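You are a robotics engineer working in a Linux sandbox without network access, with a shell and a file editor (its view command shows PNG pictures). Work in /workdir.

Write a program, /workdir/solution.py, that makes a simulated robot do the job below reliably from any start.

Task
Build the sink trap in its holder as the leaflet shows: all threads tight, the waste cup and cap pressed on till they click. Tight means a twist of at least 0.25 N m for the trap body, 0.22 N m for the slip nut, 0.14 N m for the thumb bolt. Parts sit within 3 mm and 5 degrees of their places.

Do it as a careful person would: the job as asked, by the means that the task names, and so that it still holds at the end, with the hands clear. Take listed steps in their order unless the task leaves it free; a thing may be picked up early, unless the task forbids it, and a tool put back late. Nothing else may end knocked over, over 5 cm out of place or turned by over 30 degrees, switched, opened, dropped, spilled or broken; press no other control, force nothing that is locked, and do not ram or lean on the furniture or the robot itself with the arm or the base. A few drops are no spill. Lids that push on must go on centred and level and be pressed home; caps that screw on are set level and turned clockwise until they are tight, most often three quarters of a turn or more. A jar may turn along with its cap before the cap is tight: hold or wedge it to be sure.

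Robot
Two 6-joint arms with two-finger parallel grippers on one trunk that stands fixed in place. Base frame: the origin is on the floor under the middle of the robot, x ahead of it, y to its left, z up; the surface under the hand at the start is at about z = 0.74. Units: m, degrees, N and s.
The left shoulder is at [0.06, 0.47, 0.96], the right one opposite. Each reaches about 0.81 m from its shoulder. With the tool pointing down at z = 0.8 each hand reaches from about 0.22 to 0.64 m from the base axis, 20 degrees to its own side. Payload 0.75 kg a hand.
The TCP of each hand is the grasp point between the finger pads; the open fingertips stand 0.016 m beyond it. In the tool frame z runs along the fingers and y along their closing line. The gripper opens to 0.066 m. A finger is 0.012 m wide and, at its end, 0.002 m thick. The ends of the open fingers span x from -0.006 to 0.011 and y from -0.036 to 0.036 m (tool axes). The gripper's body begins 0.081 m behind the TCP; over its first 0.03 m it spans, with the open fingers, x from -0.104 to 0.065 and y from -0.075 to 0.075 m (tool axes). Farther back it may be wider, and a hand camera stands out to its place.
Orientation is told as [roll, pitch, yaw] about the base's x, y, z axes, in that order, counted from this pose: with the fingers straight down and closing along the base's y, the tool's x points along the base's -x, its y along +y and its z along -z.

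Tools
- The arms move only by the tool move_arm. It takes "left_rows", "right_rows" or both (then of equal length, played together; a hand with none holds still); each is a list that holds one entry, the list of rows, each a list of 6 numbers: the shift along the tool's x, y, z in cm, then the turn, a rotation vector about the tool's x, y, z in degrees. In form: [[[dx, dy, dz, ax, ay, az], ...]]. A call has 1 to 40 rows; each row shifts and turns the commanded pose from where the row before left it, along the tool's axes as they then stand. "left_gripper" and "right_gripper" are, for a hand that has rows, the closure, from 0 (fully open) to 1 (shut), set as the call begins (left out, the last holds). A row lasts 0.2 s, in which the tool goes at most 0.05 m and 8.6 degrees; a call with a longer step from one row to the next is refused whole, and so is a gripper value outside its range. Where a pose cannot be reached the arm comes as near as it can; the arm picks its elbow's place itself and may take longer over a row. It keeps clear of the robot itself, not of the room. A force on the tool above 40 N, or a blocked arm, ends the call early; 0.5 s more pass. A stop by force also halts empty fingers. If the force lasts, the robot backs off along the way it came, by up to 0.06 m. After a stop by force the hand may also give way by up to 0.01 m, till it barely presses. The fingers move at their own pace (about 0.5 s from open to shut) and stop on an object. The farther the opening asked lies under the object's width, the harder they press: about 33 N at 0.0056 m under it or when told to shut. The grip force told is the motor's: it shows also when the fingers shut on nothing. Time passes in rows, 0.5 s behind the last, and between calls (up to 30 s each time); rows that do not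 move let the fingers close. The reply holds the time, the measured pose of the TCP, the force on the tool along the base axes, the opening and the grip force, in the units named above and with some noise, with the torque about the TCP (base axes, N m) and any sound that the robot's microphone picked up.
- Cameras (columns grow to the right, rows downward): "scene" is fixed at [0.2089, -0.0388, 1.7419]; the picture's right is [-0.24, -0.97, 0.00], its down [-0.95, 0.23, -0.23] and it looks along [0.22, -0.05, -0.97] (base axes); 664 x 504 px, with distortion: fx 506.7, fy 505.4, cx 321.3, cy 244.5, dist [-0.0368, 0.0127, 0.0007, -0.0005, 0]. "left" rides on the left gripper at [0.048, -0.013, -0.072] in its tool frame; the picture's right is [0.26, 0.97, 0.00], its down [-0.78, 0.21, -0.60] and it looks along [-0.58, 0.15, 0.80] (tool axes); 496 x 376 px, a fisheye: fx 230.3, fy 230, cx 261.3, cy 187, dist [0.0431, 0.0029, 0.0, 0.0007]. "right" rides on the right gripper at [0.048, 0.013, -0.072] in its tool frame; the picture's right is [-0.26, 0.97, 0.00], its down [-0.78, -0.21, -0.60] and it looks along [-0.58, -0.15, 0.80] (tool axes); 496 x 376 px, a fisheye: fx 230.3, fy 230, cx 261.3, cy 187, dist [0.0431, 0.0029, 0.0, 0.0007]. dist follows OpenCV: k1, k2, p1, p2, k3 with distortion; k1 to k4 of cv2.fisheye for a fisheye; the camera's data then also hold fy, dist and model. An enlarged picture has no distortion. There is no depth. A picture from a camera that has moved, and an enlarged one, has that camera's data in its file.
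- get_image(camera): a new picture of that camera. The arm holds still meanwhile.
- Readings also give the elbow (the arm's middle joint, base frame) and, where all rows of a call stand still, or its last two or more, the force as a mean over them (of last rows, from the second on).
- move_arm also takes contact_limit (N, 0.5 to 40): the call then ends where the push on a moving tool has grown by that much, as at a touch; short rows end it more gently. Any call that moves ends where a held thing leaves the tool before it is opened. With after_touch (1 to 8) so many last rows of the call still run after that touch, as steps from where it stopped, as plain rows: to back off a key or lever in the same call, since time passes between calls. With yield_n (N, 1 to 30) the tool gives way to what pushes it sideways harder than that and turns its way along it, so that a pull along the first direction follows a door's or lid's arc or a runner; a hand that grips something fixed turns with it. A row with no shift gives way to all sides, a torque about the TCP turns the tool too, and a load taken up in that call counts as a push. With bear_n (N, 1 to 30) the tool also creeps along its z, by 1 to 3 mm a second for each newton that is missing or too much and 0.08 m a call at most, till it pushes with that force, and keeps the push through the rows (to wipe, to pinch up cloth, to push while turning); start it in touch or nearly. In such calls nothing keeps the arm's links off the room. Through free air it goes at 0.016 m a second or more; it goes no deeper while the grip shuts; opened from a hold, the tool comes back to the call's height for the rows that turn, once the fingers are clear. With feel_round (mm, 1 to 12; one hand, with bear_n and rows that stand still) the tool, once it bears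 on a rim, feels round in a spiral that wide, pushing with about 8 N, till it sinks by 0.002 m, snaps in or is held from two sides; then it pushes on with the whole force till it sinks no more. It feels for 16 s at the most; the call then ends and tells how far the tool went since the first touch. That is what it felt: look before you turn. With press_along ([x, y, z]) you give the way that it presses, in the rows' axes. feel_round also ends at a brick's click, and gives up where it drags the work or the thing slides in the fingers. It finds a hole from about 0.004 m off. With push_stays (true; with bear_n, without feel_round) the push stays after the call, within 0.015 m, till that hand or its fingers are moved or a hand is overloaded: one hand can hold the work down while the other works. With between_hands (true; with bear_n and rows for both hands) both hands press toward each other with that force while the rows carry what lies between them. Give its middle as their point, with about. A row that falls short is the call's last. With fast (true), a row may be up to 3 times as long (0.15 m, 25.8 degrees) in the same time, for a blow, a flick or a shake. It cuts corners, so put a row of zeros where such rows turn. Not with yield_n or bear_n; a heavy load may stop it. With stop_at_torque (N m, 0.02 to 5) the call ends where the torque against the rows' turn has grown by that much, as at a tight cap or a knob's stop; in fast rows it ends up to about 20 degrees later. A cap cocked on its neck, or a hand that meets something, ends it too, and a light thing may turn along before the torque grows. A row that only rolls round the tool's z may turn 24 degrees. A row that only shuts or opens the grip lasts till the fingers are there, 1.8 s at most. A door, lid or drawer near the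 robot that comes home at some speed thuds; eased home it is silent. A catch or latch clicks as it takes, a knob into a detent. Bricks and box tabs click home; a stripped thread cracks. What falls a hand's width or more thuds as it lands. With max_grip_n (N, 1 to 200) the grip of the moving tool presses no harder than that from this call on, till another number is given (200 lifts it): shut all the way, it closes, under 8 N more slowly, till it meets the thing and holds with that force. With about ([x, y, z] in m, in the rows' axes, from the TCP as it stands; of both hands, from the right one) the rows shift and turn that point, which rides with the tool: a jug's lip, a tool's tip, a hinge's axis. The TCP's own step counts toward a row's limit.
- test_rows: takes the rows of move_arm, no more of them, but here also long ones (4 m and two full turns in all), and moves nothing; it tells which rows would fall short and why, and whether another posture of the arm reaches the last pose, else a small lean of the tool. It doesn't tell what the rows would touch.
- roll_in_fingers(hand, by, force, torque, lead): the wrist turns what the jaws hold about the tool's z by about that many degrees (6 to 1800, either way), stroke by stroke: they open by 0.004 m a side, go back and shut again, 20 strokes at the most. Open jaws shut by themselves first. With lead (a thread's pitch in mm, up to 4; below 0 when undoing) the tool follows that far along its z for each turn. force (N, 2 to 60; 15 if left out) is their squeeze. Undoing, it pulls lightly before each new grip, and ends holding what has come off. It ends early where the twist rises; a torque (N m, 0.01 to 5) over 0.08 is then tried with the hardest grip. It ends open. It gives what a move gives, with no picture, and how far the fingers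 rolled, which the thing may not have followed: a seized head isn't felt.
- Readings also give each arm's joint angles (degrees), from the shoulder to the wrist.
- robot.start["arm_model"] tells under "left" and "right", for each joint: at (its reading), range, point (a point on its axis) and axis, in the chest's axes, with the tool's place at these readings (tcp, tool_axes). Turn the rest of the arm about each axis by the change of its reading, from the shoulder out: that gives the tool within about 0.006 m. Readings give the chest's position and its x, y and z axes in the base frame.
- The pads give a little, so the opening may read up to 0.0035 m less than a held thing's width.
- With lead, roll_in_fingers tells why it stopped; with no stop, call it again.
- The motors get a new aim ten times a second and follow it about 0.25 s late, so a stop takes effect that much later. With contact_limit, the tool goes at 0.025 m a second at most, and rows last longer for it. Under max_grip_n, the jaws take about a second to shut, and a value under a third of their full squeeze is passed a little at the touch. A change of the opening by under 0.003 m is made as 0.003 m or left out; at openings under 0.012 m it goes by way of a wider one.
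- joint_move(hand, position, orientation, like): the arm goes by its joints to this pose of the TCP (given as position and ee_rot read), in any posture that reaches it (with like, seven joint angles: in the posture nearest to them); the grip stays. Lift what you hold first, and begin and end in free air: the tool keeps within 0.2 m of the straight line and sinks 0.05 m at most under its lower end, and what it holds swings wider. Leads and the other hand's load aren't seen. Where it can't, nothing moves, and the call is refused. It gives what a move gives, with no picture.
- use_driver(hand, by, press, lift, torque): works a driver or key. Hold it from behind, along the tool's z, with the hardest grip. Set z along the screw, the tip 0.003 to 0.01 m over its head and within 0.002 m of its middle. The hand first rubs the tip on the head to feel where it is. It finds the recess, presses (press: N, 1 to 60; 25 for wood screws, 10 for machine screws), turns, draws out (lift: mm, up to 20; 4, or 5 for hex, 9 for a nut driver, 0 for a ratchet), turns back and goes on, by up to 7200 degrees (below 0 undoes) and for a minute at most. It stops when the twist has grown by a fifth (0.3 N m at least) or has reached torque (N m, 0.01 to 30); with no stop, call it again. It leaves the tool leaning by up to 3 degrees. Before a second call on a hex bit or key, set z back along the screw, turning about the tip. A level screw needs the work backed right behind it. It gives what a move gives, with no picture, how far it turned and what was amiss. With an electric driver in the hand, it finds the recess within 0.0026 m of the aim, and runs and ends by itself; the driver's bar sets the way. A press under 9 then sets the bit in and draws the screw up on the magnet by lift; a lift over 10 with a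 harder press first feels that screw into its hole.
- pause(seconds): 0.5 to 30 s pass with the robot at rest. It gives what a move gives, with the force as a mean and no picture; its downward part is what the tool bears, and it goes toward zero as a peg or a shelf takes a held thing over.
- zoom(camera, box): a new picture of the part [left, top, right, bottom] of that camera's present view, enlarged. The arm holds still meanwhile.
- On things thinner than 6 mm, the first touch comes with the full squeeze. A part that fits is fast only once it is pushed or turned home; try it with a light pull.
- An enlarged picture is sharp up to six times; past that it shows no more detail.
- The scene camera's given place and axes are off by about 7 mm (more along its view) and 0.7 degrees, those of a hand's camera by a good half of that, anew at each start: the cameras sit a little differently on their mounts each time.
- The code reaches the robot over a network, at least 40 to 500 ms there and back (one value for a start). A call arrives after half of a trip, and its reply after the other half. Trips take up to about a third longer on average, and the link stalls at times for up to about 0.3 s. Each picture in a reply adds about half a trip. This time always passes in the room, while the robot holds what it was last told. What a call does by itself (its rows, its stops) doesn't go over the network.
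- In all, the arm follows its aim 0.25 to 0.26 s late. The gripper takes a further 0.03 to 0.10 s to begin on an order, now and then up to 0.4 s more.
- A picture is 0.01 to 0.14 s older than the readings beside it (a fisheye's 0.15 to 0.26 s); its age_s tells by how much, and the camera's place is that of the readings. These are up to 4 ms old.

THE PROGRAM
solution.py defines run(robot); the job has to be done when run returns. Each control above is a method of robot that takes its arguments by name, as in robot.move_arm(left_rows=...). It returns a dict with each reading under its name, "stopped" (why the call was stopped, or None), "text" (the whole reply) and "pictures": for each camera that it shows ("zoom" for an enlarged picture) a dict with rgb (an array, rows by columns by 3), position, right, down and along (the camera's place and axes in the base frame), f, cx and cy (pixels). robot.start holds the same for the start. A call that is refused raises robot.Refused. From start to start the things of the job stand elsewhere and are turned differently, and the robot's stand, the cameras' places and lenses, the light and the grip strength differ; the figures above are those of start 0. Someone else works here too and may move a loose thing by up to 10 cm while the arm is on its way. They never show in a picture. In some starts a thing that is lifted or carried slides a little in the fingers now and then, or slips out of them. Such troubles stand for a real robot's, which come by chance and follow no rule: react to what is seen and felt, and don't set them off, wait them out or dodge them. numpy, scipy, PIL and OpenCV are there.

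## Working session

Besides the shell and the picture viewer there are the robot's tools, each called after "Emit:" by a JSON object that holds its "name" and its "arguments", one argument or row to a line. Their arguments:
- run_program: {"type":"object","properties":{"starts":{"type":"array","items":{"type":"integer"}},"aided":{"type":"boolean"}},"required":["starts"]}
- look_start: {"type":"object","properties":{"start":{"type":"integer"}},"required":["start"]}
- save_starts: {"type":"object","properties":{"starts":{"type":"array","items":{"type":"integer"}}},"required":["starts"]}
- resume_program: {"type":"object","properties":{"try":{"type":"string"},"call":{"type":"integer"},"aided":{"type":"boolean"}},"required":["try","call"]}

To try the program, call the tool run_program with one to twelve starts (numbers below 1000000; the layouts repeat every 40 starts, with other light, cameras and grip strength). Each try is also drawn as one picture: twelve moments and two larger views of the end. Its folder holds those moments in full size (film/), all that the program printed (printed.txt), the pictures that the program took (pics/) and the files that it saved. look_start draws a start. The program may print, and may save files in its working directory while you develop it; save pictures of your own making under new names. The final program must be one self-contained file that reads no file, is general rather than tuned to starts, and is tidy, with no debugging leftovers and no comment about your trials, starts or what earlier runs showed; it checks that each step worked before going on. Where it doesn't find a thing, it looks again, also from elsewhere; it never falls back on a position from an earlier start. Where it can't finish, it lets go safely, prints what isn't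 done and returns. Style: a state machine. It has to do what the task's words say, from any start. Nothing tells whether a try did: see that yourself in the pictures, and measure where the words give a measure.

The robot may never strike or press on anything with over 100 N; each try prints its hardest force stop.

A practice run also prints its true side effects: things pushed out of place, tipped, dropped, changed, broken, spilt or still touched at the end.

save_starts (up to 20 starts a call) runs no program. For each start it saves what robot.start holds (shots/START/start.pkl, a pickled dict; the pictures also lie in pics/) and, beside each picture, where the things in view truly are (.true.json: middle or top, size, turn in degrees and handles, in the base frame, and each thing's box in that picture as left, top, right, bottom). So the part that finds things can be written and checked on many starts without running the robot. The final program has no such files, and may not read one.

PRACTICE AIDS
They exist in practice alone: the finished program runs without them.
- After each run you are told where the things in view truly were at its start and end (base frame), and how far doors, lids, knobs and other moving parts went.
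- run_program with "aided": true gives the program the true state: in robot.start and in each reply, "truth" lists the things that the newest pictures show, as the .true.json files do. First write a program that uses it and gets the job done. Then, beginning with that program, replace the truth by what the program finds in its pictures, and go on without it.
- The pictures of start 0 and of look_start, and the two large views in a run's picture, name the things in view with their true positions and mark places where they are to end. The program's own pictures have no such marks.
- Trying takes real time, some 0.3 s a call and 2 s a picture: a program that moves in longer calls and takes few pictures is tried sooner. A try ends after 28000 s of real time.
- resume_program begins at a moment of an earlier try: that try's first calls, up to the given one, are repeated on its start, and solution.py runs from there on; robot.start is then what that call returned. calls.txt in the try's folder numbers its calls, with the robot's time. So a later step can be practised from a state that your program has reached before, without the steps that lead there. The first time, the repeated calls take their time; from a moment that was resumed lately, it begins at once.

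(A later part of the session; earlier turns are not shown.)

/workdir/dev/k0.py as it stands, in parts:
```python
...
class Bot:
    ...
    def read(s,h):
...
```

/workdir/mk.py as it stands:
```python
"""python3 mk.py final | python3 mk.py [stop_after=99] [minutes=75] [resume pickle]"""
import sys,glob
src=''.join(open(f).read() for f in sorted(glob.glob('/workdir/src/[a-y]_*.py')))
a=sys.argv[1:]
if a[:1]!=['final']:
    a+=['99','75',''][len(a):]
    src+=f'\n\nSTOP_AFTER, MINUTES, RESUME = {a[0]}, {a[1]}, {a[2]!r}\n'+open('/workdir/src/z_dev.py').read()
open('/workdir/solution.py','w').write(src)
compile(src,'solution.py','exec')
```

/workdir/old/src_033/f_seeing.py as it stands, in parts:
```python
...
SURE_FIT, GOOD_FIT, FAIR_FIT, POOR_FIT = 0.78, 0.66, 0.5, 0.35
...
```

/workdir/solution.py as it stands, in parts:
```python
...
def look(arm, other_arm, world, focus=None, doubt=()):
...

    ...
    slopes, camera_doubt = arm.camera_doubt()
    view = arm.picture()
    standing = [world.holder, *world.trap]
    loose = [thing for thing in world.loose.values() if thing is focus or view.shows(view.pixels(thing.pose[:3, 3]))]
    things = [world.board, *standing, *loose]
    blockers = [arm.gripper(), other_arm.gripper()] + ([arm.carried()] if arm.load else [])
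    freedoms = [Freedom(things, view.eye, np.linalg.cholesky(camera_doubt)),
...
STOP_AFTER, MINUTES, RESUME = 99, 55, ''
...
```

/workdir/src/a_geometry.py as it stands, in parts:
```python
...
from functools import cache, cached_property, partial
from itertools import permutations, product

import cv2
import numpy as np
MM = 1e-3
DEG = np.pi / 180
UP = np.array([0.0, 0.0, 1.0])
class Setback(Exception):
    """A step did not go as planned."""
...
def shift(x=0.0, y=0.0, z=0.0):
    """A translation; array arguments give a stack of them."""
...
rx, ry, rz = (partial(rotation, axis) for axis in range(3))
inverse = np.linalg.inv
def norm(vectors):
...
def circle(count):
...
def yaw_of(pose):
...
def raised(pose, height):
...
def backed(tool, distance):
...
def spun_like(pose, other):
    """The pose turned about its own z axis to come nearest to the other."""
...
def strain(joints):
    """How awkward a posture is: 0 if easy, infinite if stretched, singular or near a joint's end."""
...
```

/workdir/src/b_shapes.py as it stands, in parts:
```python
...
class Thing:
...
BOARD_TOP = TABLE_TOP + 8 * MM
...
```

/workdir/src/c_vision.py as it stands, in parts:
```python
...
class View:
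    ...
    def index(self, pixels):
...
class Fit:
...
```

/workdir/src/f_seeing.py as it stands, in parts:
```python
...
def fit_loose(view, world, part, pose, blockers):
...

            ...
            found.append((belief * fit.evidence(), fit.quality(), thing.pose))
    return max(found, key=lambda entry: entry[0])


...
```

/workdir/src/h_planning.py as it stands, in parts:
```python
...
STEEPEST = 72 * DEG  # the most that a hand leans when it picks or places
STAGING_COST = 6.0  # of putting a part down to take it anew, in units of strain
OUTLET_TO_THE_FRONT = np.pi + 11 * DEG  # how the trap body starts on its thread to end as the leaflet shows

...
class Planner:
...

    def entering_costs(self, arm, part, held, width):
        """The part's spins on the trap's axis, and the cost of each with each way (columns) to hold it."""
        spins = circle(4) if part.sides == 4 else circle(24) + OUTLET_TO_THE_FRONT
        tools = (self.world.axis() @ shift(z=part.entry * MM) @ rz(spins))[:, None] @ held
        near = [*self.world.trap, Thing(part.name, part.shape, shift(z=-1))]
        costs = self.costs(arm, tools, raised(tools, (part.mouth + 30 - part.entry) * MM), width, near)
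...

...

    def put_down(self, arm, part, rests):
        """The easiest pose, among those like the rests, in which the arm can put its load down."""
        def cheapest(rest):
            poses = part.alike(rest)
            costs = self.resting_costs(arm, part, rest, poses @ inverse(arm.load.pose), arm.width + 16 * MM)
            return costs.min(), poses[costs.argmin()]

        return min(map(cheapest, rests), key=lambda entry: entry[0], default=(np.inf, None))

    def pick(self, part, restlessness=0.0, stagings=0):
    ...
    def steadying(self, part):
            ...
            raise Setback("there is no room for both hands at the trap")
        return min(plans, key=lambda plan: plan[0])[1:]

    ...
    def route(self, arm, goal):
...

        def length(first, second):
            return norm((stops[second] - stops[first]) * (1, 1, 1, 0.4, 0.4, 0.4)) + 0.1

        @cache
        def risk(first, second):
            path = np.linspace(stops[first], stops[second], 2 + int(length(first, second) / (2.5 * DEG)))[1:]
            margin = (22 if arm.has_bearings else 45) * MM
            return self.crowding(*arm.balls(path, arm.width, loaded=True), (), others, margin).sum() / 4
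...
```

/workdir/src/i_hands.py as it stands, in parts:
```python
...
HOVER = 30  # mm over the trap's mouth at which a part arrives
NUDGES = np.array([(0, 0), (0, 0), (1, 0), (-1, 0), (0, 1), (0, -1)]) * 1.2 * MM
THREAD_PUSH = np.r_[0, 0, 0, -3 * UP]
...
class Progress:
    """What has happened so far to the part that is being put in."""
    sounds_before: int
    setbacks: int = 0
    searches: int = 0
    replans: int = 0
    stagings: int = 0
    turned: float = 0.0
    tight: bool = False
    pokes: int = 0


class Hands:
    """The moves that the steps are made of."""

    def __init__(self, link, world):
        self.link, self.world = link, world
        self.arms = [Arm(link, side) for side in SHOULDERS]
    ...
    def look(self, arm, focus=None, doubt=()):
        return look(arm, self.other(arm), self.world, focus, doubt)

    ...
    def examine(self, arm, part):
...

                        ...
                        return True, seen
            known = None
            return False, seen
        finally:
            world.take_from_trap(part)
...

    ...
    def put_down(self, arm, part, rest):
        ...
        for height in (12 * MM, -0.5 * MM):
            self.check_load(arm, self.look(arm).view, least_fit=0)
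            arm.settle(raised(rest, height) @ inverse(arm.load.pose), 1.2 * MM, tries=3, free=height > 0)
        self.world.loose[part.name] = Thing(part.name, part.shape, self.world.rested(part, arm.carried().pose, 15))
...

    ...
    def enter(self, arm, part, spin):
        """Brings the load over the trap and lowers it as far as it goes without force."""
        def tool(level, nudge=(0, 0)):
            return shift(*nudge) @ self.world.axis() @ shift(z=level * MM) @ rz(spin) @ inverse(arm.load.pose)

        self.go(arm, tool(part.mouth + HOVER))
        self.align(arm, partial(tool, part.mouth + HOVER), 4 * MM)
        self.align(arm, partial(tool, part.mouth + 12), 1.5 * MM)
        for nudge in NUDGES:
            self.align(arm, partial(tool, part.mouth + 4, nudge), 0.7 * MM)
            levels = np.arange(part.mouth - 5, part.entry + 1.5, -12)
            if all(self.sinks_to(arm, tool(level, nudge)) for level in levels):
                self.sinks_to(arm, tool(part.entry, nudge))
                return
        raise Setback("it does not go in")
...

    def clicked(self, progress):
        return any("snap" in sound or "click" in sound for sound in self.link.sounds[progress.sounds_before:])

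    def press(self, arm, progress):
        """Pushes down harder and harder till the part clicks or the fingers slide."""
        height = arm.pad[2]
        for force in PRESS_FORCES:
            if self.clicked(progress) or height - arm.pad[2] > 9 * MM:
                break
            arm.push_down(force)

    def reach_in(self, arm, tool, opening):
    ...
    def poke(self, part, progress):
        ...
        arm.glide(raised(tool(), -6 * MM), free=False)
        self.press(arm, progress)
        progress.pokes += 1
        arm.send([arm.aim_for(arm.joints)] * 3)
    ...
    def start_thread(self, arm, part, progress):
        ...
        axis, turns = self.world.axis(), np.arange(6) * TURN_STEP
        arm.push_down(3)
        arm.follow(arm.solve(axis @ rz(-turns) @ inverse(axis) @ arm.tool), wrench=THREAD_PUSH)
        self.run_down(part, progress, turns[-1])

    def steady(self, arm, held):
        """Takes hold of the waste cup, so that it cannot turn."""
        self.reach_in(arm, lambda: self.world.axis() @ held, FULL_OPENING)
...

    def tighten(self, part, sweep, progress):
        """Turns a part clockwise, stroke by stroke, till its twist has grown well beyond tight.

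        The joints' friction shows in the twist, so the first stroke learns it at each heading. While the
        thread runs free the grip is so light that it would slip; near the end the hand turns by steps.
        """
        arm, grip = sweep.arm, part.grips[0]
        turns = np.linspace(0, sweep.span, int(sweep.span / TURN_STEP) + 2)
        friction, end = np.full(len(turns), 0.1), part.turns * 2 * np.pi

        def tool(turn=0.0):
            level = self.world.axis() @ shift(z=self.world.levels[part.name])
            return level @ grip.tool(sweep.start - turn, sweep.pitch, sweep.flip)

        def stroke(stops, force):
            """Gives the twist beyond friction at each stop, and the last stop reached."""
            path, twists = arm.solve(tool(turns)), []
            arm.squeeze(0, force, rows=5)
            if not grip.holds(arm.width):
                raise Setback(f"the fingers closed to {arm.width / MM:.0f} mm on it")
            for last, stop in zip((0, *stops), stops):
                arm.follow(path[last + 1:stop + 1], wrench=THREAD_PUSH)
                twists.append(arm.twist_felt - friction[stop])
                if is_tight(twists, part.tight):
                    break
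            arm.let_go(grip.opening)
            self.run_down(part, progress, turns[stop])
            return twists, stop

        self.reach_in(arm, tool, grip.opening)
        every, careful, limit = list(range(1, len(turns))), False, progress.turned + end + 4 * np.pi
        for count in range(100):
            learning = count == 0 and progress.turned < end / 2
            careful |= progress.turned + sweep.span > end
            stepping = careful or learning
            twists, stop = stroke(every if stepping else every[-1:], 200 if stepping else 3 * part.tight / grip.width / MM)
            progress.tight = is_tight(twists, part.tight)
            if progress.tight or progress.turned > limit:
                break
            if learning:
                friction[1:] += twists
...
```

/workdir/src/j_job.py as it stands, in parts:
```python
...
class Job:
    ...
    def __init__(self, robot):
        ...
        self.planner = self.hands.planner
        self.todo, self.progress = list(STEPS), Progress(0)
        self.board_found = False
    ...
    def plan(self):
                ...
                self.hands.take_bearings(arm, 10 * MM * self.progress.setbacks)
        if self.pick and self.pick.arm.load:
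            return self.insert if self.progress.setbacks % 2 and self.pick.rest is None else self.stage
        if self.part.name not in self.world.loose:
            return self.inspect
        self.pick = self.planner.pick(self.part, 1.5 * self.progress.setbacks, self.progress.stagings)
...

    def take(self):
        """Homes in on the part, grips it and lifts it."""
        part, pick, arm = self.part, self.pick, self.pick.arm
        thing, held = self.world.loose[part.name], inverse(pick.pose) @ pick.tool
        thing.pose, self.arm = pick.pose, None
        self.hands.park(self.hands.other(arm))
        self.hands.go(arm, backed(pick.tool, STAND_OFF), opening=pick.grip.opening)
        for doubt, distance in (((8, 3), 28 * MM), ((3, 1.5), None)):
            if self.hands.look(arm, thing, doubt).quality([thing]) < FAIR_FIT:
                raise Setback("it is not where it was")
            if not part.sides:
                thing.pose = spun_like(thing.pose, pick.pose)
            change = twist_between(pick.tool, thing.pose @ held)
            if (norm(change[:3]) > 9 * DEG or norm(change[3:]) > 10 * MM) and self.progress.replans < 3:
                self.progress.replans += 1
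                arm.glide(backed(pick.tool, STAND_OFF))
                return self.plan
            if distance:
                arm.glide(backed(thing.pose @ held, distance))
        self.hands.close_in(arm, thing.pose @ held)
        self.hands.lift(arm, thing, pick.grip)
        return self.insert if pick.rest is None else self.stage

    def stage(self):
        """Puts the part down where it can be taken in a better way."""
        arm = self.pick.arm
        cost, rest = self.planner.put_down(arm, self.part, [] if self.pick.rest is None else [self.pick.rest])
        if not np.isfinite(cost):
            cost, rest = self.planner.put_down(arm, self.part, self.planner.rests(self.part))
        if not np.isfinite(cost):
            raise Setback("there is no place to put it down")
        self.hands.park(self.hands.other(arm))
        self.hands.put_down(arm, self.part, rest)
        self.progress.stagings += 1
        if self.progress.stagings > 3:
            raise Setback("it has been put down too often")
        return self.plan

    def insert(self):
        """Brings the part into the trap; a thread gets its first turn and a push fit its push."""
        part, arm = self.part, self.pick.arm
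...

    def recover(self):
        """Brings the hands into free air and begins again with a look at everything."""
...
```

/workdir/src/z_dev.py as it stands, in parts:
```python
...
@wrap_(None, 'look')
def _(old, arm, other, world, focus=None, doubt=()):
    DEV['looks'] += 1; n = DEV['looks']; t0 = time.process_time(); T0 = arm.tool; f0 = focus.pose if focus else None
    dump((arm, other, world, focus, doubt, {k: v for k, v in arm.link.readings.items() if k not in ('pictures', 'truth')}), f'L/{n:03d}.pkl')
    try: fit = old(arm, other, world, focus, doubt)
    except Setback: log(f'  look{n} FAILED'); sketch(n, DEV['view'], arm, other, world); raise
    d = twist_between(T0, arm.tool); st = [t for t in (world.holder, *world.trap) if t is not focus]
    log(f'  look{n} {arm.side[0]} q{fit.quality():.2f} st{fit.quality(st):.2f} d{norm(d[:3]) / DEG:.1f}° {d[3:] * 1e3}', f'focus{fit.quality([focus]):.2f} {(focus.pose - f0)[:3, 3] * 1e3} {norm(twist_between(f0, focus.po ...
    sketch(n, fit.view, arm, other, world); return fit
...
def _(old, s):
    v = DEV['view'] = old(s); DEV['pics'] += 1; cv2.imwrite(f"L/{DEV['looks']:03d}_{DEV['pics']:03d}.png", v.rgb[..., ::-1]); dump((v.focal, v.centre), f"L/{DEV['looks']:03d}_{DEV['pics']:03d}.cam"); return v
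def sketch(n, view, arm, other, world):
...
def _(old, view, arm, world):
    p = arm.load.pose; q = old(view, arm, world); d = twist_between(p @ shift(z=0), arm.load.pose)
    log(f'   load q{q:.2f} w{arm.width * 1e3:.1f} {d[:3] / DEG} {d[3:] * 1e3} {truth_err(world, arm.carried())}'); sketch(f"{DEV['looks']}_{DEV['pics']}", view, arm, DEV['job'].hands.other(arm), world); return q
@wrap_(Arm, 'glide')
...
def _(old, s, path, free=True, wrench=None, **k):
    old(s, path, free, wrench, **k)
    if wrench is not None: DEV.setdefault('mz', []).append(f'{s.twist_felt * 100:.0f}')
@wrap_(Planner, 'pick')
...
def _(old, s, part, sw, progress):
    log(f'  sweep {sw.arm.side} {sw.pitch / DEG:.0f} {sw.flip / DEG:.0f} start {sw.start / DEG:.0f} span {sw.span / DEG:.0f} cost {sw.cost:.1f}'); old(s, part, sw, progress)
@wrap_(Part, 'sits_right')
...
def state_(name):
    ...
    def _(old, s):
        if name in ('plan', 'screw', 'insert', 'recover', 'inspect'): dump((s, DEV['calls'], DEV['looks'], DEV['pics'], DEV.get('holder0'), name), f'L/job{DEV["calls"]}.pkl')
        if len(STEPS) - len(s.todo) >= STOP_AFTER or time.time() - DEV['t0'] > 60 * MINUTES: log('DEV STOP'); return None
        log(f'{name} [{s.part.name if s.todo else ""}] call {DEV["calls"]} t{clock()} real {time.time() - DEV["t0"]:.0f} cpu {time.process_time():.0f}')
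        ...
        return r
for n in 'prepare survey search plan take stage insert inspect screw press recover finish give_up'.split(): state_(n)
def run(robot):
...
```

```bash
cd /workdir; sed -n '/^plan \[thumb bolt/,$p' runs/033_start7/out.txt | grep -vE "glide|travel" | cut -c1-220 | head -120; cat runs/033_start7/printed.txt | tail
```

```text
plan [thumb bolt] call 512 t972.2 real 1991 cpu 104
  pick right 80f cost 7.3 at [ 264.1   12.6  757.6] tilt 90 rest [ 424.1 -278.6  757.6] 90
take [thumb bolt] call 512 t972.2 real 1993 cpu 107
  look88 r q0.86 st0.09 d0.6° [ 0.2 -0.3  0.2] focus0.80 [-0.4 -0.2  1. ] 1° err[ 0.5 -2.2  0.4] tilt 90/90 0.3s
  look89 r q0.80 st0.00 d0.1° [-0.7 -0.2 -0.9] focus0.77 [ 0.1 -0.4  0.6] 0° err[ 0.6 -2.7  1. ] tilt 90/90 0.3s
    squeeze#522 w18.5 gf32.9
   load q0.84 w18.5 [ 0.2  0.6  0.6] [-0.2 -0.3 -0.8] err[ 0.7 -4.1  2.3] tilt 90/90
stage [thumb bolt] call 524 t998.5 real 2013 cpu 108
  look90 r q0.86 st0.48 d0.2° [-1.5  4.2  0.4]  0.3s
   load q0.82 w18.5 [-0.2 -0.1 -0.2] [ 0.2  0.3 -0.5] err[-0.2 -1.2  1. ] tilt 90/90
  look91 r q0.87 st0.48 d0.1° [ 0.2 -0.2 -0.2]  0.3s
   load q0.85 w18.5 [-0.   0.5 -0. ] [ 0.  -0.   0.4] err[ 0.1 -0.7  1.1] tilt 89/90
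plan [thumb bolt] call 532 t1016.6 real 2037 cpu 109
  pick right 52 cost 0.6 at [ 424.8 -278.2  757.6] tilt 90 
take [thumb bolt] call 532 t1016.6 real 2037 cpu 110
  look92 r q0.85 st0.85 d0.5° [ 0.4 -0.5 -0.9] focus0.77 [-1.  -0.3 -0.7] 1° err[-0.4 -0.1 -0.7] tilt 89/90 0.2s
  look93 r q0.84 st0.85 d0.1° [-0.1 -0.4 -0.2] focus0.75 [ 0.1 -0.3  0.9] 2° err[-0.  -0.  -0.1] tilt 90/90 0.2s
    squeeze#542 w18.5 gf33.0
   load q0.81 w18.5 [ 0.1 -0.5 -0.4] [-0.1  0.2  0.3] err[ 0.6 -0.9 -0.2] tilt 90/90
insert [thumb bolt] call 544 t1039.3 real 2056 cpu 110
  look94 r q0.58 st0.53 d0.4° [ 1.5  0.   1.4]  1.1s
   load q0.78 w18.5 [-0.1 -0.3 -0.2] [-0.1  0.   0. ] err[ 0.  -2.3 -0.3] tilt 1/1
  look95 r q0.59 st0.54 d0.2° [ 0.1  0.4  0.4]  0.6s
   load q0.79 w18.5 [-0.3  0.6  0.2] [ 0.4  0.3 -0.4] err[ 0.2 -1.7 -0.2] tilt 1/1
  look96 r q0.61 st0.56 d0.2° [ 0.2 -0.3  0.4]  0.5s
   load q0.75 w18.5 [-0.  -0.4 -0. ] [-0.2  0.1  0.5] err[ 0.5 -1.8  0.2] tilt 0/0
    push#561 3 pad[  0.3  -0.6 231.9] F[ 1.1  1.5  2.9] w18.5
   stroke#562 t1070.5 turned 35 Mz 16 truth 130.0 0.963
inspect [thumb bolt] call 564 t1074.5 real 2100 cpu 113
  look97 r q0.71 st0.69 d0.3° [-1.1  0.4 -0.9] focus0.74 [ 0.   0.3  0.2] 2° err[ 0.7 -2.1  0.2] tilt 1/0 0.4s
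  sits True [ -0.2   0.1 194.1] level 193.9 tilt 0.8
screw [thumb bolt] call 565 t1074.5 real 2101 cpu 114
  look98 l q0.71 st0.69 d0.4° [ 0.1 -0.4 -1.8]  0.4s
  look99 l q0.68 st0.67 d0.2° [-0.  -0.1 -0. ]  0.2s
    squeeze#573 w55.0 gf33.4
  sweep right 36 0 start 120 span 100 cost 3.9
  look100 r q0.70 st0.66 d0.3° [ 0.1  0.5 -0.6]  0.2s
  look101 r q0.66 st0.63 d0.1° [-0.   0.1  0.7]  0.5s
    squeeze#581 w18.5 gf32.7
   stroke#597 t1128.8 turned 135 Mz 13 12 17 10 13 9 8 10 4 7 5 2 2 4 4 truth 30.0 0.963
  look102 r q0.68 st0.64 d0.1° [-0.1  0.1  0.1] focus0.77 [ 0.7  0.5  0.2] 2° err[ 1.6 -1.8  0.5] tilt 0/0 0.2s
    squeeze#601 w18.5 gf22.0
   stroke#603 t1142.0 turned 235 Mz 6 truth -70.0 0.963
    squeeze#606 w18.7 gf22.2
   stroke#608 t1154.6 turned 335 Mz 4 truth -170.0 0.962
  look103 r q0.67 st0.64 d0.1° [ 0.  -0.   0.1] focus0.74 [ 0.4  0.1  0.1] 2° err[ 0.7 -1.8  1.1] tilt 0/0 0.2s
    squeeze#612 w18.7 gf21.4
   stroke#614 t1167.5 turned 435 Mz 1 truth 90.0 0.962
    squeeze#616 w18.7 gf21.6
   stroke#618 t1179.0 turned 535 Mz 6 truth -11.0 0.962
  look104 r q0.68 st0.64 d0.0° [-0.2  0.1  0.2] focus0.77 [ 0.4  0.2 -0.3] 4° err[ 0.8 -1.6  0.5] tilt 0/0 0.2s
    squeeze#621 w18.5 gf21.4
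   stroke#623 t1190.5 turned 635 Mz 6 truth -109.0 0.962
    squeeze#626 w18.7 gf22.3
   stroke#628 t1203.4 turned 735 Mz 8 truth 150.0 0.961
  look105 r q0.68 st0.64 d0.1° [-0.1 -0.1 -0.3] focus0.73 [ 0.2  0.1 -0. ] 0° err[ 0.8 -1.4  1.2] tilt 0/0 0.2s
    squeeze#632 w18.7 gf21.8
   stroke#634 t1216.6 turned 835 Mz 10 truth 53.0 0.961
    squeeze#636 w18.7 gf21.7
   stroke#638 t1227.8 turned 935 Mz 10 truth 1.0 0.961
  look106 r q0.69 st0.66 d0.1° [-0.1 -0.   0.3] focus0.73 [-0.3 -0.2 -0.2] 1° err[ 0.3 -1.7  0.6] tilt 0/0 0.2s
    squeeze#641 w18.5 gf21.9
   stroke#643 t1239.6 turned 1035 Mz 17 truth -4.0 0.961
    squeeze#645 w18.5 gf33.0
   stroke#661 t1261.1 turned 1135 Mz 29 26 27 15 20 26 23 18 17 18 16 13 20 16 14 truth -63.0 0.961
  look107 r q0.69 st0.66 d0.1° [ 0.2  0.2 -0. ] focus0.75 [ 0.1 -0.2  0.2] 1° err[ 0.5 -1.9  0.6] tilt 0/0 0.2s
    squeeze#664 w18.5 gf32.8
   stroke#674 t1277.1 turned 1195 Mz 23 20 25 30 20 16 22 27 19 truth -76.0 0.961
inspect [thumb bolt] call 678 t1285.0 real 2601 cpu 119
  look108 r q0.70 st0.66 d0.2° [ 0.3  0.5  0.4] focus0.78 [-0.7  1.  -0.9] 0° err[ 1.  -0.6 -0.5] tilt 0/0 0.3s
  sits True [ -0.5   0.5 191.2] level 191.1 tilt 0.2
## thumb bolt: done
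plan [waste cap] call 679 t1285.0 real 2602 cpu 119
  pick right 36 cost 0.0 at [ 307.8 -220.7  747.9] tilt 0 
take [waste cap] call 679 t1285.0 real 2602 cpu 119
  look109 r q0.87 st0.88 d0.1° [-0.   0.5  0.2] focus0.84 [-0.1  0.7  0.4] 1° err[ 0.2  0.3  0.2] tilt 1/0 0.2s
  look110 r q0.87 st0.90 d0.1° [-0.1  0.1 -0.2] focus0.82 [-0. -0.  0.] 0° err[ 0.2  0.3  0.2] tilt 1/0 0.2s
    squeeze#688 w40.3 gf32.8
   load q0.79 w40.3 [ 0. -0. -0.] [-0.9  0.2 -0.3] err[ 0.4  0.1 -0. ] tilt 1/0
insert [waste cap] call 690 t1309.4 real 2627 cpu 120
  look111 r q0.71 st0.69 d0.2° [ 0.2 -0.9 -1.5]  0.3s
   load q0.86 w40.3 [-0.2  0.1  0.2] [-0.  -0.1  0.3] err[ 1.1 -0.6 -0.8] tilt 1/1
  look112 r q0.70 st0.68 d0.1° [ 0.2 -0.3  0.5]  0.2s
   load q0.86 w40.3 [ 0.1  0.1 -0.2] [ 0.1 -0.1  0. ] err[ 1.2 -0.8 -0.8] tilt 0/1
  look113 r q0.71 st0.68 d0.1° [-0.1 -0.   0.1]  0.2s
   load q0.82 w40.3 [-0.1 -0.   0.1] [ 0.1  0.  -0.1] err[ 1.5 -1.3 -0.9] tilt 1/1
    push#701 8 pad[ -3.7  -0.8 234.2] F[ 1.4  1.1  6.7] w40.3
   SOUND 702 ['heard: snap']
    push#702 14 pad[ -5.   -0.7 233.1] F[ 0.5 -0.3 17.1] w40.3
inspect [waste cap] call 704 t1337.0 real 2661 cpu 122
  look114 r q0.77 st0.74 d0.1° [-0.4  0.1  0.4] focus0.86 [-0.4  0.3 -1.1] 1° err[ 0.4 -1.4 -0.3] tilt 0/0 0.2s
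  sits True [ -0.    0.4 224.8] level 226.0 tilt 0.1
## waste cap: done
finish [] call 705 t1337.0 real 2662 cpu 122
## The sink trap is built.
END 1343.0 real 2665
trap body: the left arm was stopped: stopped in row 17 (left hand): the force on the tool passed its limit at 40 N (the readings are from after the stop); the commanded pose is now the measured one
red washer: it is not where it was
waste strainer: the right arm was stopped: stopped in row 8 (right hand): the held thing left the tool; the commanded pose is now the measured one
The sink trap is built.
```

```bash
cd /workdir; python3 - <<'EOF'
import re
def sub(path, old, new, count=1):
    s=open(path).read()
    assert s.count(old)>=1, (path, old[:60])
    if count==1: assert s.count(old)==1, (path, old[:60], s.count(old))
    open(path,'w').write(s.replace(old,new))
P='src/h_planning.py'
sub(P,"np.pi + 11 * DEG","np.pi + 6 * DEG")
sub(P,'''    def entering_costs(self, arm, part, held, width):
        """The part's spins on the trap's axis, and the cost of each with each way (columns) to hold it."""
        spins = circle(4) if part.sides == 4 else circle(24) + OUTLET_TO_THE_FRONT
        tools = (self.world.axis() @ shift(z=part.entry * MM) @ rz(spins))[:, None] @ held
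''','''    def entering_costs(self, arm, part, held, width, leeway=0.0):
        """The part's spins on the trap's axis, and the cost of each with each way (columns) to hold it."""
        spins = circle(4) if part.sides == 4 else circle(24) + OUTLET_TO_THE_FRONT
        tools = (self.world.axis() @ shift(z=part.entry * MM + leeway) @ rz(spins))[:, None] @ held
''')
sub(P,'''    def put_down(self, arm, part, rests):
        """The easiest pose, among those like the rests, in which the arm can put its load down."""
        def cheapest(rest):
            poses = part.alike(rest)
            costs = self.resting_costs(arm, part, rest, poses @ inverse(arm.load.pose), arm.width + 16 * MM)
            return costs.min(), poses[costs.argmin()]

        return min(map(cheapest, rests), key=lambda entry: entry[0], default=(np.inf, None))
''','''    def put_down(self, arm, part, wanted):
        """Where the arm can let go of its load: in the wanted rest, else in any, else a little above one."""
        def cheapest(rest):
            poses = part.alike(rest)
            costs = self.resting_costs(arm, part, rest, poses @ inverse(arm.load.pose), arm.width + 16 * MM)
            return costs.min(), poses[costs.argmin()]

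        choices = [] if wanted is None else list(product([[wanted]], (0, LEEWAY)))
        for rests, height in choices + list(product([self.rests(part)], LEEWAY * np.array([0, 1, 3, 7]))):
            cost, pose = min((cheapest(raised(rest, height)) for rest in rests), key=first, default=(np.inf, None))
            if np.isfinite(cost):
                return pose
        raise Setback("there is no place to put it down")

    def cost_of(self, part, pick, tool):
        """What a pick costs with the tool in this pose, now that the part has been seen from nearby."""
        pose = self.world.loose[part.name].pose
        cost = self.resting_costs(pick.arm, part, pose, tool[None], pick.grip.opening)[0]
        if pick.rest is None:
            cost += self.entering_costs(pick.arm, part, inverse(pose) @ tool[None], pick.grip.width * MM)[1].min()
        return cost
''')
sub(P,"STAGING_COST = 6.0","LEEWAY = 3 * MM  # by which a part may sit deeper in the fingers than planned\nSTAGING_COST = 6.0")
sub(P,"        return min(plans, key=lambda plan: plan[0])[1:]","        return min(plans, key=first)[1:]")
sub(P,'''        def length(first, second):
            return norm((stops[second] - stops[first]) * (1, 1, 1, 0.4, 0.4, 0.4)) + 0.1

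        @cache
        def risk(first, second):
            path = np.linspace(stops[first], stops[second], 2 + int(length(first, second) / (2.5 * DEG)))[1:]
''','''        def length(start, end):
            return norm((stops[end] - stops[start]) * (1, 1, 1, 0.4, 0.4, 0.4)) + 0.1

        @cache
        def risk(start, end):
            path = np.linspace(stops[start], stops[end], 2 + int(length(start, end) / (2.5 * DEG)))[1:]
''')
sub(P,"key=first, default","key=itemgetter(0), default")
sub(P,"min(plans, key=first)","min(plans, key=itemgetter(0))")
sub('src/a_geometry.py',"from itertools import permutations, product\n","from itertools import permutations, product\nfrom operator import itemgetter\n")
sub('src/f_seeing.py',"return max(found, key=lambda entry: entry[0])","return max(found, key=itemgetter(0))")

H='src/i_hands.py'
sub(H,"NUDGES = np.array([(0, 0), (0, 0), (1, 0), (-1, 0), (0, 1), (0, -1)]) * 1.2 * MM",
 "NUDGES = np.array([(0, 0), (0, 0), (1.6, 0), (-1.6, 0), (0, 1.2), (0, -1.2), (3.2, 0), (-3.2, 0)]) * MM")
sub(H,'''    sounds_before: int
    setbacks: int = 0
    searches: int = 0
    replans: int = 0
    stagings: int = 0
    turned: float = 0.0
    tight: bool = False
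    pokes: int = 0
''','''    setbacks: int = 0
    searches: int = 0
    replans: int = 0
    stagings: int = 0
    turned: float = 0.0
    tightenings: int = 0
    pokes: int = 0
    clicked: bool = False

    @property
    def fast(self):
        """Whether the part can no longer be lifted off the trap."""
        return self.clicked or self.turned > np.pi
''')
sub(H,"        return look(arm, self.other(arm), self.world, focus, doubt)","        return look(arm.picture(), arm, self.other(arm), self.world, focus, doubt)")
sub(H,'''            known = None
            return False, seen
''','''            return False, seen
''')
sub(H,'''            self.check_load(arm, self.look(arm).view, least_fit=0)
''','''            view = arm.picture()
            with suppress(Setback):
                look(view, arm, self.other(arm), self.world)
            self.check_load(arm, view, least_fit=0)
''')
sub(H,'''        """Brings the load over the trap and lowers it as far as it goes without force."""
        def tool(level, nudge=(0, 0)):
            return shift(*nudge) @ self.world.axis() @ shift(z=level * MM) @ rz(spin) @ inverse(arm.load.pose)

        self.go(arm, tool(part.mouth + HOVER))
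        self.align(arm, partial(tool, part.mouth + HOVER), 4 * MM)
        self.align(arm, partial(tool, part.mouth + 12), 1.5 * MM)
        for nudge in NUDGES:
''','''        """Brings the load over the trap and lowers it as far as it goes without force.

        Where it catches, it is tried again with a nudge along or across the hand's heading.
        """
        def tool(level, nudge=(0, 0)):
            pose = self.world.axis() @ shift(z=level * MM) @ rz(spin) @ inverse(arm.load.pose)
            return shift(*(nudge[0] * np.cross(pose[:3, 1], UP) + nudge[1] * pose[:3, 1])) @ pose

        self.go(arm, tool(part.mouth + HOVER))
        self.align(arm, partial(tool, part.mouth + HOVER), 4 * MM)
        for nudge in NUDGES:
            self.align(arm, partial(tool, part.mouth + 12), 1.5 * MM)
''')
sub(H,'''    def clicked(self, progress):
        return any("snap" in sound or "click" in sound for sound in self.link.sounds[progress.sounds_before:])

    def press(self, arm, progress):
        """Pushes down harder and harder till the part clicks or the fingers slide."""
        height = arm.pad[2]
        for force in PRESS_FORCES:
            if self.clicked(progress) or height - arm.pad[2] > 9 * MM:
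                break
            arm.push_down(force)
''','''    def press(self, arm, part, progress):
        """Pushes down harder and harder till the part clicks or the fingers slide."""
        height = arm.pad[2]
        for force in PRESS_FORCES:
            arm.push_down(force)
            progress.clicked = any("snap" in sound or "click" in sound for sound in self.link.sounds)
            if progress.clicked:
                self.world.put_in_trap(part, part.seat * MM, 0.0)
            if progress.clicked or height - arm.pad[2] > 9 * MM:
                break
''')
sub(H,"        self.press(arm, progress)\n","        self.press(arm, part, progress)\n")
sub(H,'''        arm.push_down(3)
        arm.follow(arm.solve(axis @ rz(-turns) @ inverse(axis) @ arm.tool), wrench=THREAD_PUSH)
        self.run_down(part, progress, turns[-1])
''','''        arm.push_down(3)
        path = arm.solve(axis @ rz(-turns) @ inverse(axis) @ arm.tool)
        reach = np.cumprod(np.isfinite(strain(path[1:]))).sum()
        arm.follow(path[:reach + 1], wrench=THREAD_PUSH)
        self.run_down(part, progress, turns[reach])
''')
s=open(H).read()
i=s.index("    def tighten(self")
s=s[:i]+'''    def tighten(self, part, sweep, progress):
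        """Turns a part clockwise, stroke by stroke, and tells whether its twist has grown well beyond tight.

        The joints' friction shows in the twist, so a first stroke with open fingers learns it at each heading.
        While the thread runs free the grip is so light that it would slip; near the end the hand turns by steps.
        """
        arm, grip = sweep.arm, part.grips[0]
        turns = np.linspace(0, sweep.span, int(sweep.span / TURN_STEP) + 2)
        every, end, twists = list(range(1, len(turns))), part.turns * 2 * np.pi, []

        def tool(turn=0.0):
            level = self.world.axis() @ shift(z=self.world.levels[part.name])
            return level @ grip.tool(sweep.start - turn, sweep.pitch, sweep.flip)

        def stroke(stops):
            """Turns the hand from stop to stop, and yields each with the twist felt there."""
            path = arm.solve(tool(turns))
            for last, stop in zip((0, *stops), stops):
                arm.follow(path[last + 1:stop + 1], wrench=THREAD_PUSH)
                yield stop, arm.twist_felt

        self.reach_in(arm, tool, grip.opening)
        friction, stop = dict(stroke(every)), every[-1]
        for count in range(int((max(end - progress.turned, end / 2) + 4 * np.pi) / sweep.span)):
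            arm.follow(arm.solve(raised(tool(turns[stop - 1::-1]), 2 * MM)))
            if count % 2 == 0:
                self.look_at_trap(arm, self.world.in_trap(part), (0.2, 0.4, 1.0))
            arm.settle(tool(), 1.2 * MM, tries=3, free=False)
            stepping = progress.turned + sweep.span > end or sum(twists[-1:]) > 0.6 * part.tight
            arm.squeeze(0, 200 if stepping else 3 * part.tight / grip.width / MM, rows=5)
            if not grip.holds(arm.width):
                raise Setback(f"the fingers closed to {arm.width / MM:.0f} mm on it")
            for stop, twist in stroke(every if stepping else every[-1:]):
                twists.append(twist - friction[stop])
                if is_tight(twists, part.tight):
                    break
            arm.let_go(grip.opening)
            self.run_down(part, progress, turns[stop])
            if is_tight(twists, part.tight):
                break
        self.release(arm, grip.opening)
        return is_tight(twists, part.tight)


def is_tight(twists, tight):
    """Whether the twist has gone well beyond tight, or has stayed high while the hardest grip slips.

    It is read with the hand at rest, when it has eased from its peak.
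    """
    return any(len(twists) >= count and np.mean(twists[-count:]) > least
               for count, least in ((1, tight + 0.12), (8, tight + 0.02), (36, 0.7 * tight)))


'''
open(H,'w').write(s)

J='src/j_job.py'
sub(J,"self.todo, self.progress = list(STEPS), Progress(0)","self.todo, self.progress = list(STEPS), Progress()")
sub(J,'''        if self.pick and self.pick.arm.load:
            return self.insert if self.progress.setbacks % 2 and self.pick.rest is None else self.stage
''','''        if self.pick and self.pick.arm.load:
            well_held = fit_load(self.pick.arm.picture(), self.pick.arm, self.world) > FAIR_FIT
            return self.insert if well_held and self.progress.setbacks % 2 and self.pick.rest is None else self.stage
''')
s=open(J).read()
i=s.index("    def take(self)"); j=s.index("    def recover(self)")
s=s[:i]+'''    def take(self):
        """Homes in on the part, grips it and lifts it. If it lies otherwise than it seemed, plans anew."""
        part, pick, arm = self.part, self.pick, self.pick.arm
        thing, held = self.world.loose[part.name], inverse(pick.pose) @ pick.tool
        thing.pose, self.arm = pick.pose, None
        planned_cost = self.planner.cost_of(part, pick, pick.tool)
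        self.hands.park(self.hands.other(arm))
        self.hands.go(arm, backed(pick.tool, STAND_OFF), opening=pick.grip.opening)
        for doubt, distance in (((8, 3), 28 * MM), ((3, 1.5), None)):
            if self.hands.look(arm, thing, doubt).quality([thing]) < FAIR_FIT:
                raise Setback("it is not where it was")
            tool = spun_like(thing.pose, pick.pose) @ held
            cost = self.planner.cost_of(part, pick, tool)
            if (cost > planned_cost + 2 or norm((tool - pick.tool)[:3, 3]) > 15 * MM) and self.progress.replans < 3:
                self.progress.replans += 1
                arm.glide(backed(pick.tool, STAND_OFF))
                return self.plan
            if not np.isfinite(cost):
                raise Setback("the hand cannot get at it")
            if distance:
                arm.glide(backed(tool, distance))
        self.hands.close_in(arm, tool)
        self.hands.lift(arm, thing, pick.grip)
        self.progress.replans = 0
        return self.insert if pick.rest is None else self.stage

    def stage(self):
        """Puts the part down where it can be taken in a better way."""
        arm = self.pick.arm
        self.hands.park(self.hands.other(arm))
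        self.hands.put_down(arm, self.part, self.planner.put_down(arm, self.part, self.pick.rest))
        self.progress.stagings += 1
        if self.progress.stagings > 3:
            raise Setback("it has been put down too often")
        return self.plan

    def insert(self):
        """Brings the part into the trap; a thread gets its first turn and a push fit its push."""
        part, arm = self.part, self.pick.arm
        spins, costs = self.planner.entering_costs(arm, part, inverse(arm.load.pose)[None], arm.width, LEEWAY)
        if not np.isfinite(costs.min()):
            return self.stage
        self.hands.park(self.hands.other(arm))
        self.link.sounds.clear()
        self.hands.enter(arm, part, spins[costs.argmin()])
        level = part.seat if part.joining in ("set", "drop") else part.entry
        self.world.put_in_trap(part, level * MM, yaw_of(arm.carried().pose))
        arm.load, self.progress.turned = None, 0.0
        if part.joining == "screw":
            self.hands.start_thread(arm, part, self.progress)
        elif part.joining == "press":
            self.hands.press(arm, part, self.progress)
        self.hands.release(arm, self.pick.grip.opening)
        self.arm = arm
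        return self.inspect

    def inspect(self):
        """Looks how the part sits in the trap, and decides what is left to do with it."""
        part, world, progress = self.part, self.world, self.progress
        was_put_in, arm, self.arm = world.in_trap(part), self.arm, None
        sits_right, pose = self.hands.examine(arm, part)
        if pose is None and not was_put_in:
            return self.search
        if not (sits_right or progress.fast):
            world.take_from_trap(part)
            if pose is not None:
                world.loose[part.name] = Thing(part.name, part.shape, pose)
        if not (sits_right or (progress.fast and progress.setbacks > 1)):
            raise Setback("it is not seen to sit right")
        home = sits_right and pose[2, 3] - BOARD_TOP < (part.entry + part.seat) / 2 * MM
        if part.joining == "screw" and progress.tightenings < (1 if home else 2):
            return self.screw
        if part.joining == "press" and not (progress.clicked or (home and progress.pokes > 1)):
            return self.press
        return self.tick_off

    def screw(self):
        part, hands = self.part, self.hands
        if part.steadied:
            sweep, helper, held = self.planner.steadying(part)
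            hands.park(sweep.arm)
            hands.steady(helper, held)
        else:
            sweep = min((self.planner.sweep(arm, part) for arm in hands.arms), key=lambda sweep: sweep.cost)
            hands.park(hands.other(sweep.arm))
        tight = hands.tighten(part, sweep, self.progress)
        self.progress.tightenings += tight
        if part.steadied:
            hands.release(helper, FULL_OPENING)
            self.world.steadied = False
        if not tight:
            raise Setback("it does not get tight")
        self.arm = sweep.arm
        return self.inspect

    def press(self):
        self.arm = self.hands.poke(self.part, self.progress)
        if not self.progress.clicked:
            raise Setback("it does not click")
        return self.inspect

    def tick_off(self):
        """Notes that the part is in its place, and turns to the next one."""
        part, self.progress = self.todo.pop(0), Progress()
        self.world.put_in_trap(part, part.seat * MM, yaw_of(self.world.in_trap(part).pose))
        print(f"{part.name}: done")
        if not self.todo:
            return self.finish
        return self.plan if self.part.name in self.world.loose else self.survey

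'''+s[j:]
open(J,'w').write(s)

Z='src/z_dev.py'
sub(Z,'''def _(old, arm, other, world, focus=None, doubt=()):
    DEV['looks'] += 1; n = DEV['looks']; t0''','''def _(old, view, arm, other, world, focus=None, doubt=()):
    DEV['looks'] = n = DEV['pics']; t0''')
sub(Z,"try: fit = old(arm, other, world, focus, doubt)","try: fit = old(view, arm, other, world, focus, doubt)")
sub(Z,'''cv2.imwrite(f"L/{DEV['looks']:03d}_{DEV['pics']:03d}.png", v.rgb[..., ::-1]); dump((v.focal, v.centre), f"L/{DEV['looks']:03d}_{DEV['pics']:03d}.cam"); return v''',
 '''cv2.imwrite(f"L/{DEV['pics']:03d}_0.png", v.rgb[..., ::-1]); dump((v.focal, v.centre), f"L/{DEV['pics']:03d}_0.cam"); return v''')
sub(Z,'''if focus else '', f'{time.process_time() - t0:.1f}s')''','''if focus else 'top ' + truth_err(world, world.trap[-1]) if world.trap else '', f'{time.process_time() - t0:.1f}s')''')
sub(Z,'''    p = arm.load.pose; q = old(view, arm, world)''','''    dump((arm, DEV['job'].hands.other(arm), world, None, (), {k: v for k, v in arm.link.readings.items() if k not in ('pictures', 'truth')}), f"L/{DEV['pics']:03d}l.pkl")
    p = arm.load.pose; q = old(view, arm, world)''')
sub(Z,'''log(f'   load q{q:.2f}''','''log(f'   load{DEV["pics"]} q{q:.2f}''')
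sub(Z,'''sketch(f"{DEV['looks']}_{DEV['pics']}", view''','''sketch(f"{DEV['pics']}l", view''')
sub(Z,'''DEV.setdefault('mz', []).append(f'{s.twist_felt * 100:.0f}')''','''DEV.setdefault('mz', []).append(f'{s.twist_felt * 100:.0f}' + (f"@{DEV['truth'].get(DEV['job'].part.name, [{}])[0].get('yaw', 0):.0f}" if DEV.get('peek') else ''))''')
sub(Z,'''cost {sw.cost:.1f}'); old(s, part, sw, progress)''','''cost {sw.cost:.1f}'); return old(s, part, sw, progress)''')
sub(Z,"inspect screw press recover","inspect screw press tick_off recover")
sub(Z,"if len(STEPS) - len(s.todo) >= STOP_AFTER or","if (len(STEPS) - len(s.todo) >= STOP_AFTER) or")
EOF
grep -n "truth" runs/033_start7/calls.txt | head -3; sed -n '/^screw \[thumb bolt/,/^inspect/p' runs/033_start0/out.txt | grep stroke | cut -c1-200; cat test/common.py
```

```text
   stroke#615 t1191.0 turned 135 Mz 16 9 13 10 4 7 3 5 3 9 7 8 14 16 16 truth 110.0 0.963
   stroke#621 t1204.6 turned 235 Mz 13 truth 10.0 0.963
   stroke#626 t1217.5 turned 335 Mz 12 truth -90.0 0.962
   stroke#631 t1229.4 turned 435 Mz 11 truth 170.0 0.962
   stroke#637 t1243.8 turned 535 Mz 8 truth 70.0 0.962
   stroke#642 t1255.6 turned 635 Mz 14 truth -30.0 0.961
   stroke#649 t1271.8 turned 735 Mz 9 truth -129.0 0.961
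   stroke#654 t1283.8 turned 835 Mz 10 truth 130.0 0.961
   stroke#661 t1300.0 turned 935 Mz 7 truth 31.0 0.961
   stroke#666 t1312.4 turned 1035 Mz 16 truth -69.0 0.96
   stroke#670 t1323.9 turned 1135 Mz 15 truth -170.0 0.96
   stroke#691 t1349.9 turned 1235 Mz 11 11 9 9 5 8 4 5 2 -2 4 8 10 11 13 truth 91.0 0.96
   stroke#711 t1375.5 turned 1335 Mz 14 12 11 14 9 5 7 2 5 2 4 3 10 11 11 truth -9.0 0.96
   stroke#733 t1403.4 turned 1435 Mz 12 6 10 11 9 12 5 6 4 5 3 4 8 9 10 truth -108.0 0.959
   stroke#752 t1427.4 turned 1535 Mz 11 11 11 7 6 8 7 2 2 6 4 5 9 9 12 truth 151.0 0.959
   stroke#771 t1450.8 turned 1635 Mz 10 11 10 8 8 7 4 4 3 -1 5 8 12 7 10 truth 53.0 0.959
   stroke#789 t1473.4 turned 1735 Mz 11 9 9 7 8 10 8 2 -2 1 7 13 6 18 16 truth -46.0 0.958
   stroke#800 t1490.2 turned 1768 Mz 18 19 28 25 23 truth -77.0 0.958
import sys,time,pickle,glob,os
os.environ['OMP_NUM_THREADS']='1'
mods=sorted(f for f in glob.glob('/workdir/src/[a-y]_*.py') if 'collect' not in f)
for f in mods: exec(compile(open(f).read(),f,'exec'))
cv2.setNumThreads(1)
np.set_printoptions(precision=2,suppress=True,linewidth=200)
TRUTH=pickle.load(open('/workdir/T.pkl','rb'))
def draw(view,things,blockers=(),im=None):
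    im=view.rgb.copy() if im is None else im
    P,_,o=outline(view,list(things),list(blockers),4)
    for u,i in zip(view.pixels(P),o): cv2.circle(im,tuple(int(round(x*16)) for x in u),12,[(0,255,0),(255,0,255),(255,255,0)][i%3],-1,cv2.LINE_AA,4)
    return im
```

```bash
cd /workdir; sed -i "s/if DEV.get('peek') else ''/if DEV['job'].part.name == 'thumb bolt' and DEV['job'].progress.turned > 28 else ''/" src/z_dev.py
for f in src/[a-i]_*.py; do python3 - "$f" <<'EOF'
import sys
s=open(sys.argv[1]).read().rstrip('\n')+'\n\n\n'; open(sys.argv[1],'w').write(s)
EOF
done
python3 mk.py final; python3 -m pyflakes solution.py 2>&1 | head; awk 'length>120{print FILENAME": "FNR": "length}' solution.py; (python3 test/plans.py 0 2 14 19 26 5 > /tmp/p1.txt 2>&1 &); timeout 500 python3 test/survey.py 2>&1 | grep -v "^  " | cut -c1-220; cat /tmp/p1.txt
```

```text
python3.13: No module named pyflakes
solution.py: 1640: 123
0 1.6+15.6s [ 0. -6.] -0.4 worst 2.5 LF [162. -36.] 0  red washer [-0. -0.  3.] tilt 8/0; 
7 1.1+19.8s [-12.   5.] -0.9 worst 3.0 LF [168. -35.] 6  waste strainer [ 64. 346.   1.] tilt 0/0; 
41 1.3+11.7s [11. 28.] 0.3 worst 2.4 LF [107.  22.] 0  red washer [-0. -1.  2.] tilt 9/0; 
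42 0.8+17.8s [-2.  2.] -0.1 worst 2.2 LF [136.  72.] -2  
43 0.8+14.2s [-4. -6.] -0.4 worst 1.8 LF [160.  90.] -5  red washer [-1. -0.  5.] tilt 14/15; 
45 0.8+42.1s [-1. -3.] -0.2 worst 1.7 LF [170. -46.] 12  slip nut [-2. -0.  3.] tilt 0/12; 
46 1.1+18.8s [15. -1.] 0.2 worst 1.5 LF [140.  65.] 4  red washer [-1. -2.  5.] tilt 20/18; 
48 0.8+8.8s [-0.  4.] 0.2 worst 1.4 LF [155.  16.] -1  upper sealing ring [ -0. 250.   0.] tilt 0/0; waste cap [237. 488.  -0.] tilt 1/0; 
49 0.7+9.2s [-7. -4.] 0.4 worst 2.4 LF [143. -36.] -3  
50 0.9+16.9s [-5. -5.] 0.7 worst 2.2 LF [138.  75.] 2  red washer [-1. -2.  6.] tilt 22/15; 
58 1.1+18.9s [0. 1.] 0.2 worst 2.7 LF [183. -37.] 6  
61 0.5+33.3s [1. 2.] 0.8 worst 2.0 LF [154. -48.] -2  trap body [-4. -1.  2.] tilt 90/90; 
62 1.0+23.4s [-11.  -3.] -0.1 worst 1.5 LF [158.  43.] -5  
71 1.1+20.2s [-2. -9.] -0.4 worst 2.6 LF [150.  93.] -6  
0 [ 50 -12] 21s cup R36:0.8w|rin R36:0.0vw|bod R60f>up>R36:0.0w [R28 120 3.0]|tub R36:0.0w|was R28:0.1vw|nut R36:0.0w [R28 120 3.0]|cup R36:0.0w|rin R36:0.0ww|str R36:0.0ww|bol L112>lie>R60:1.2vww H80 [R44 100 4.4]|cap R28:0.1w
2 [55 -2] 8s cup L36:1.4|rin L36:0.9w|bod L44:1.8w [R44 80 5.5]|tub L44:1.2w|was R44:0.6w|nut R44:0.6w [R44 80 5.5]|cup R44:0.5ww|rin R44:0.5w|str R44:0.6w|bol R52:0.8ww H68f [R52 60 7.7]|cap R44:1.2w
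14 [ 50 -12] 21s cup R36:0.8w|rin R36:0.0w|bod L100>lie>R52:10.2w(off) [R28 120 3.0]|tub L60:2.6ww|was R36:0.0vww|nut R36:0.0w [R28 120 3.0]|cup R36:0.0w|rin R36:0.0ww|str R36:0.0w|bol L100>lie>R60:1.2vww H80 [R44 100 4.4]|cap R36:0.2w
19 [ 50 -12] 16s cup R36:0.8w|rin R36:0.0w|bod L68>lie>R52f:2.6w [R28 120 3.0]|tub L60:2.6w|was R36:0.1vw|nut R36:0.0vww [R28 120 3.0]|cup R36:0.0w|rin R36:0.0ww|str R36:0.0ww|bol R68f:3.8vww H80 [R44 100 4.4]|cap R28:0.1w
26 [55  4] 11s cup L36:0.0|rin L36:0.0w|bod L36:0.3w [L44 100 5.1]|tub L44:0.4w|was L36:0.3w|nut L44:0.8vw [L44 90 5.0]|cup R52:1.6w|rin R52:1.4w|str R52:1.3w|bol R80f>lie>R52:1.9w H80 [L44 70 6.1]|cap R52:2.0w
5 [50 -2] 16s cup L36:0.1|rin L36:0.0vw|bod L112>lie>L44:9.7w(off) [R36 100 4.2]|tub L44:0.4w|was L36:0.7w|nut R36:0.1w [R36 90 4.2]|cup R36:0.1w|rin R36:0.1w|str R36:0.1w|bol L60f:4.6w H68 [R44 70 5.6]|cap R36:0.2ww
```

```bash
cd /workdir; python3 - <<'EOF'
import pickle
T=pickle.load(open('T.pkl','rb'))
for s in (7,8):
    print(s,{k:[round(x,3) for x in v['centre']] for k,v in T[s].items()})
EOF
python3 mont.py 2 0.55 /tmp/s7.png /tmp/s48.png; sed -n 1640p solution.py
```

```text
7 {'sediment cup': [0.498, 0.042, 0.776], 'sealing ring L': [0.408, 0.01, 0.757], 'dip tube': [0.401, 0.087, 0.795], 'red washer': [0.329, 0.116, 0.751], 'sealing ring R': [0.408, -0.24, 0.757], 'waste strainer': [0.476, -0.322, 0.756], 'trap body': [0.49, 0.139, 0.776], 'slip nut': [0.323, -0.07, 0.758], 'waste cup': [0.503, -0.24, 0.768], 'thumb bolt': [0.296, 0.01, 0.758], 'waste cap': [0.321, -0.223, 0.755], 'blue work board': [0.418, -0.115, 0.751], 'trap holder': [0.453, -0.115, 0.762], 'sink trap leaflet': [0.701, -0.13, 0.873]}
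8 {'sediment cup': [0.503, 0.16, 0.776], 'sealing ring L': [0.408, -0.09, 0.757], 'dip tube': [0.391, 0.297, 0.795], 'red washer': [0.271, -0.004, 0.749], 'waste strainer': [0.519, -0.192, 0.756], 'trap body': [0.488, 0.255, 0.782], 'slip nut': [0.291, 0.082, 0.758], 'waste cup': [0.503, -0.09, 0.768], 'thumb bolt': [0.286, -0.09, 0.758], 'waste cap': [0.303, -0.185, 0.755], 'blue work board': [0.418, 0.035, 0.751], 'trap holder': [0.453, 0.035, 0.762]}
            cost, pose = min((cheapest(raised(rest, height)) for rest in rests), key=itemgetter(0), default=(np.inf, None))
```

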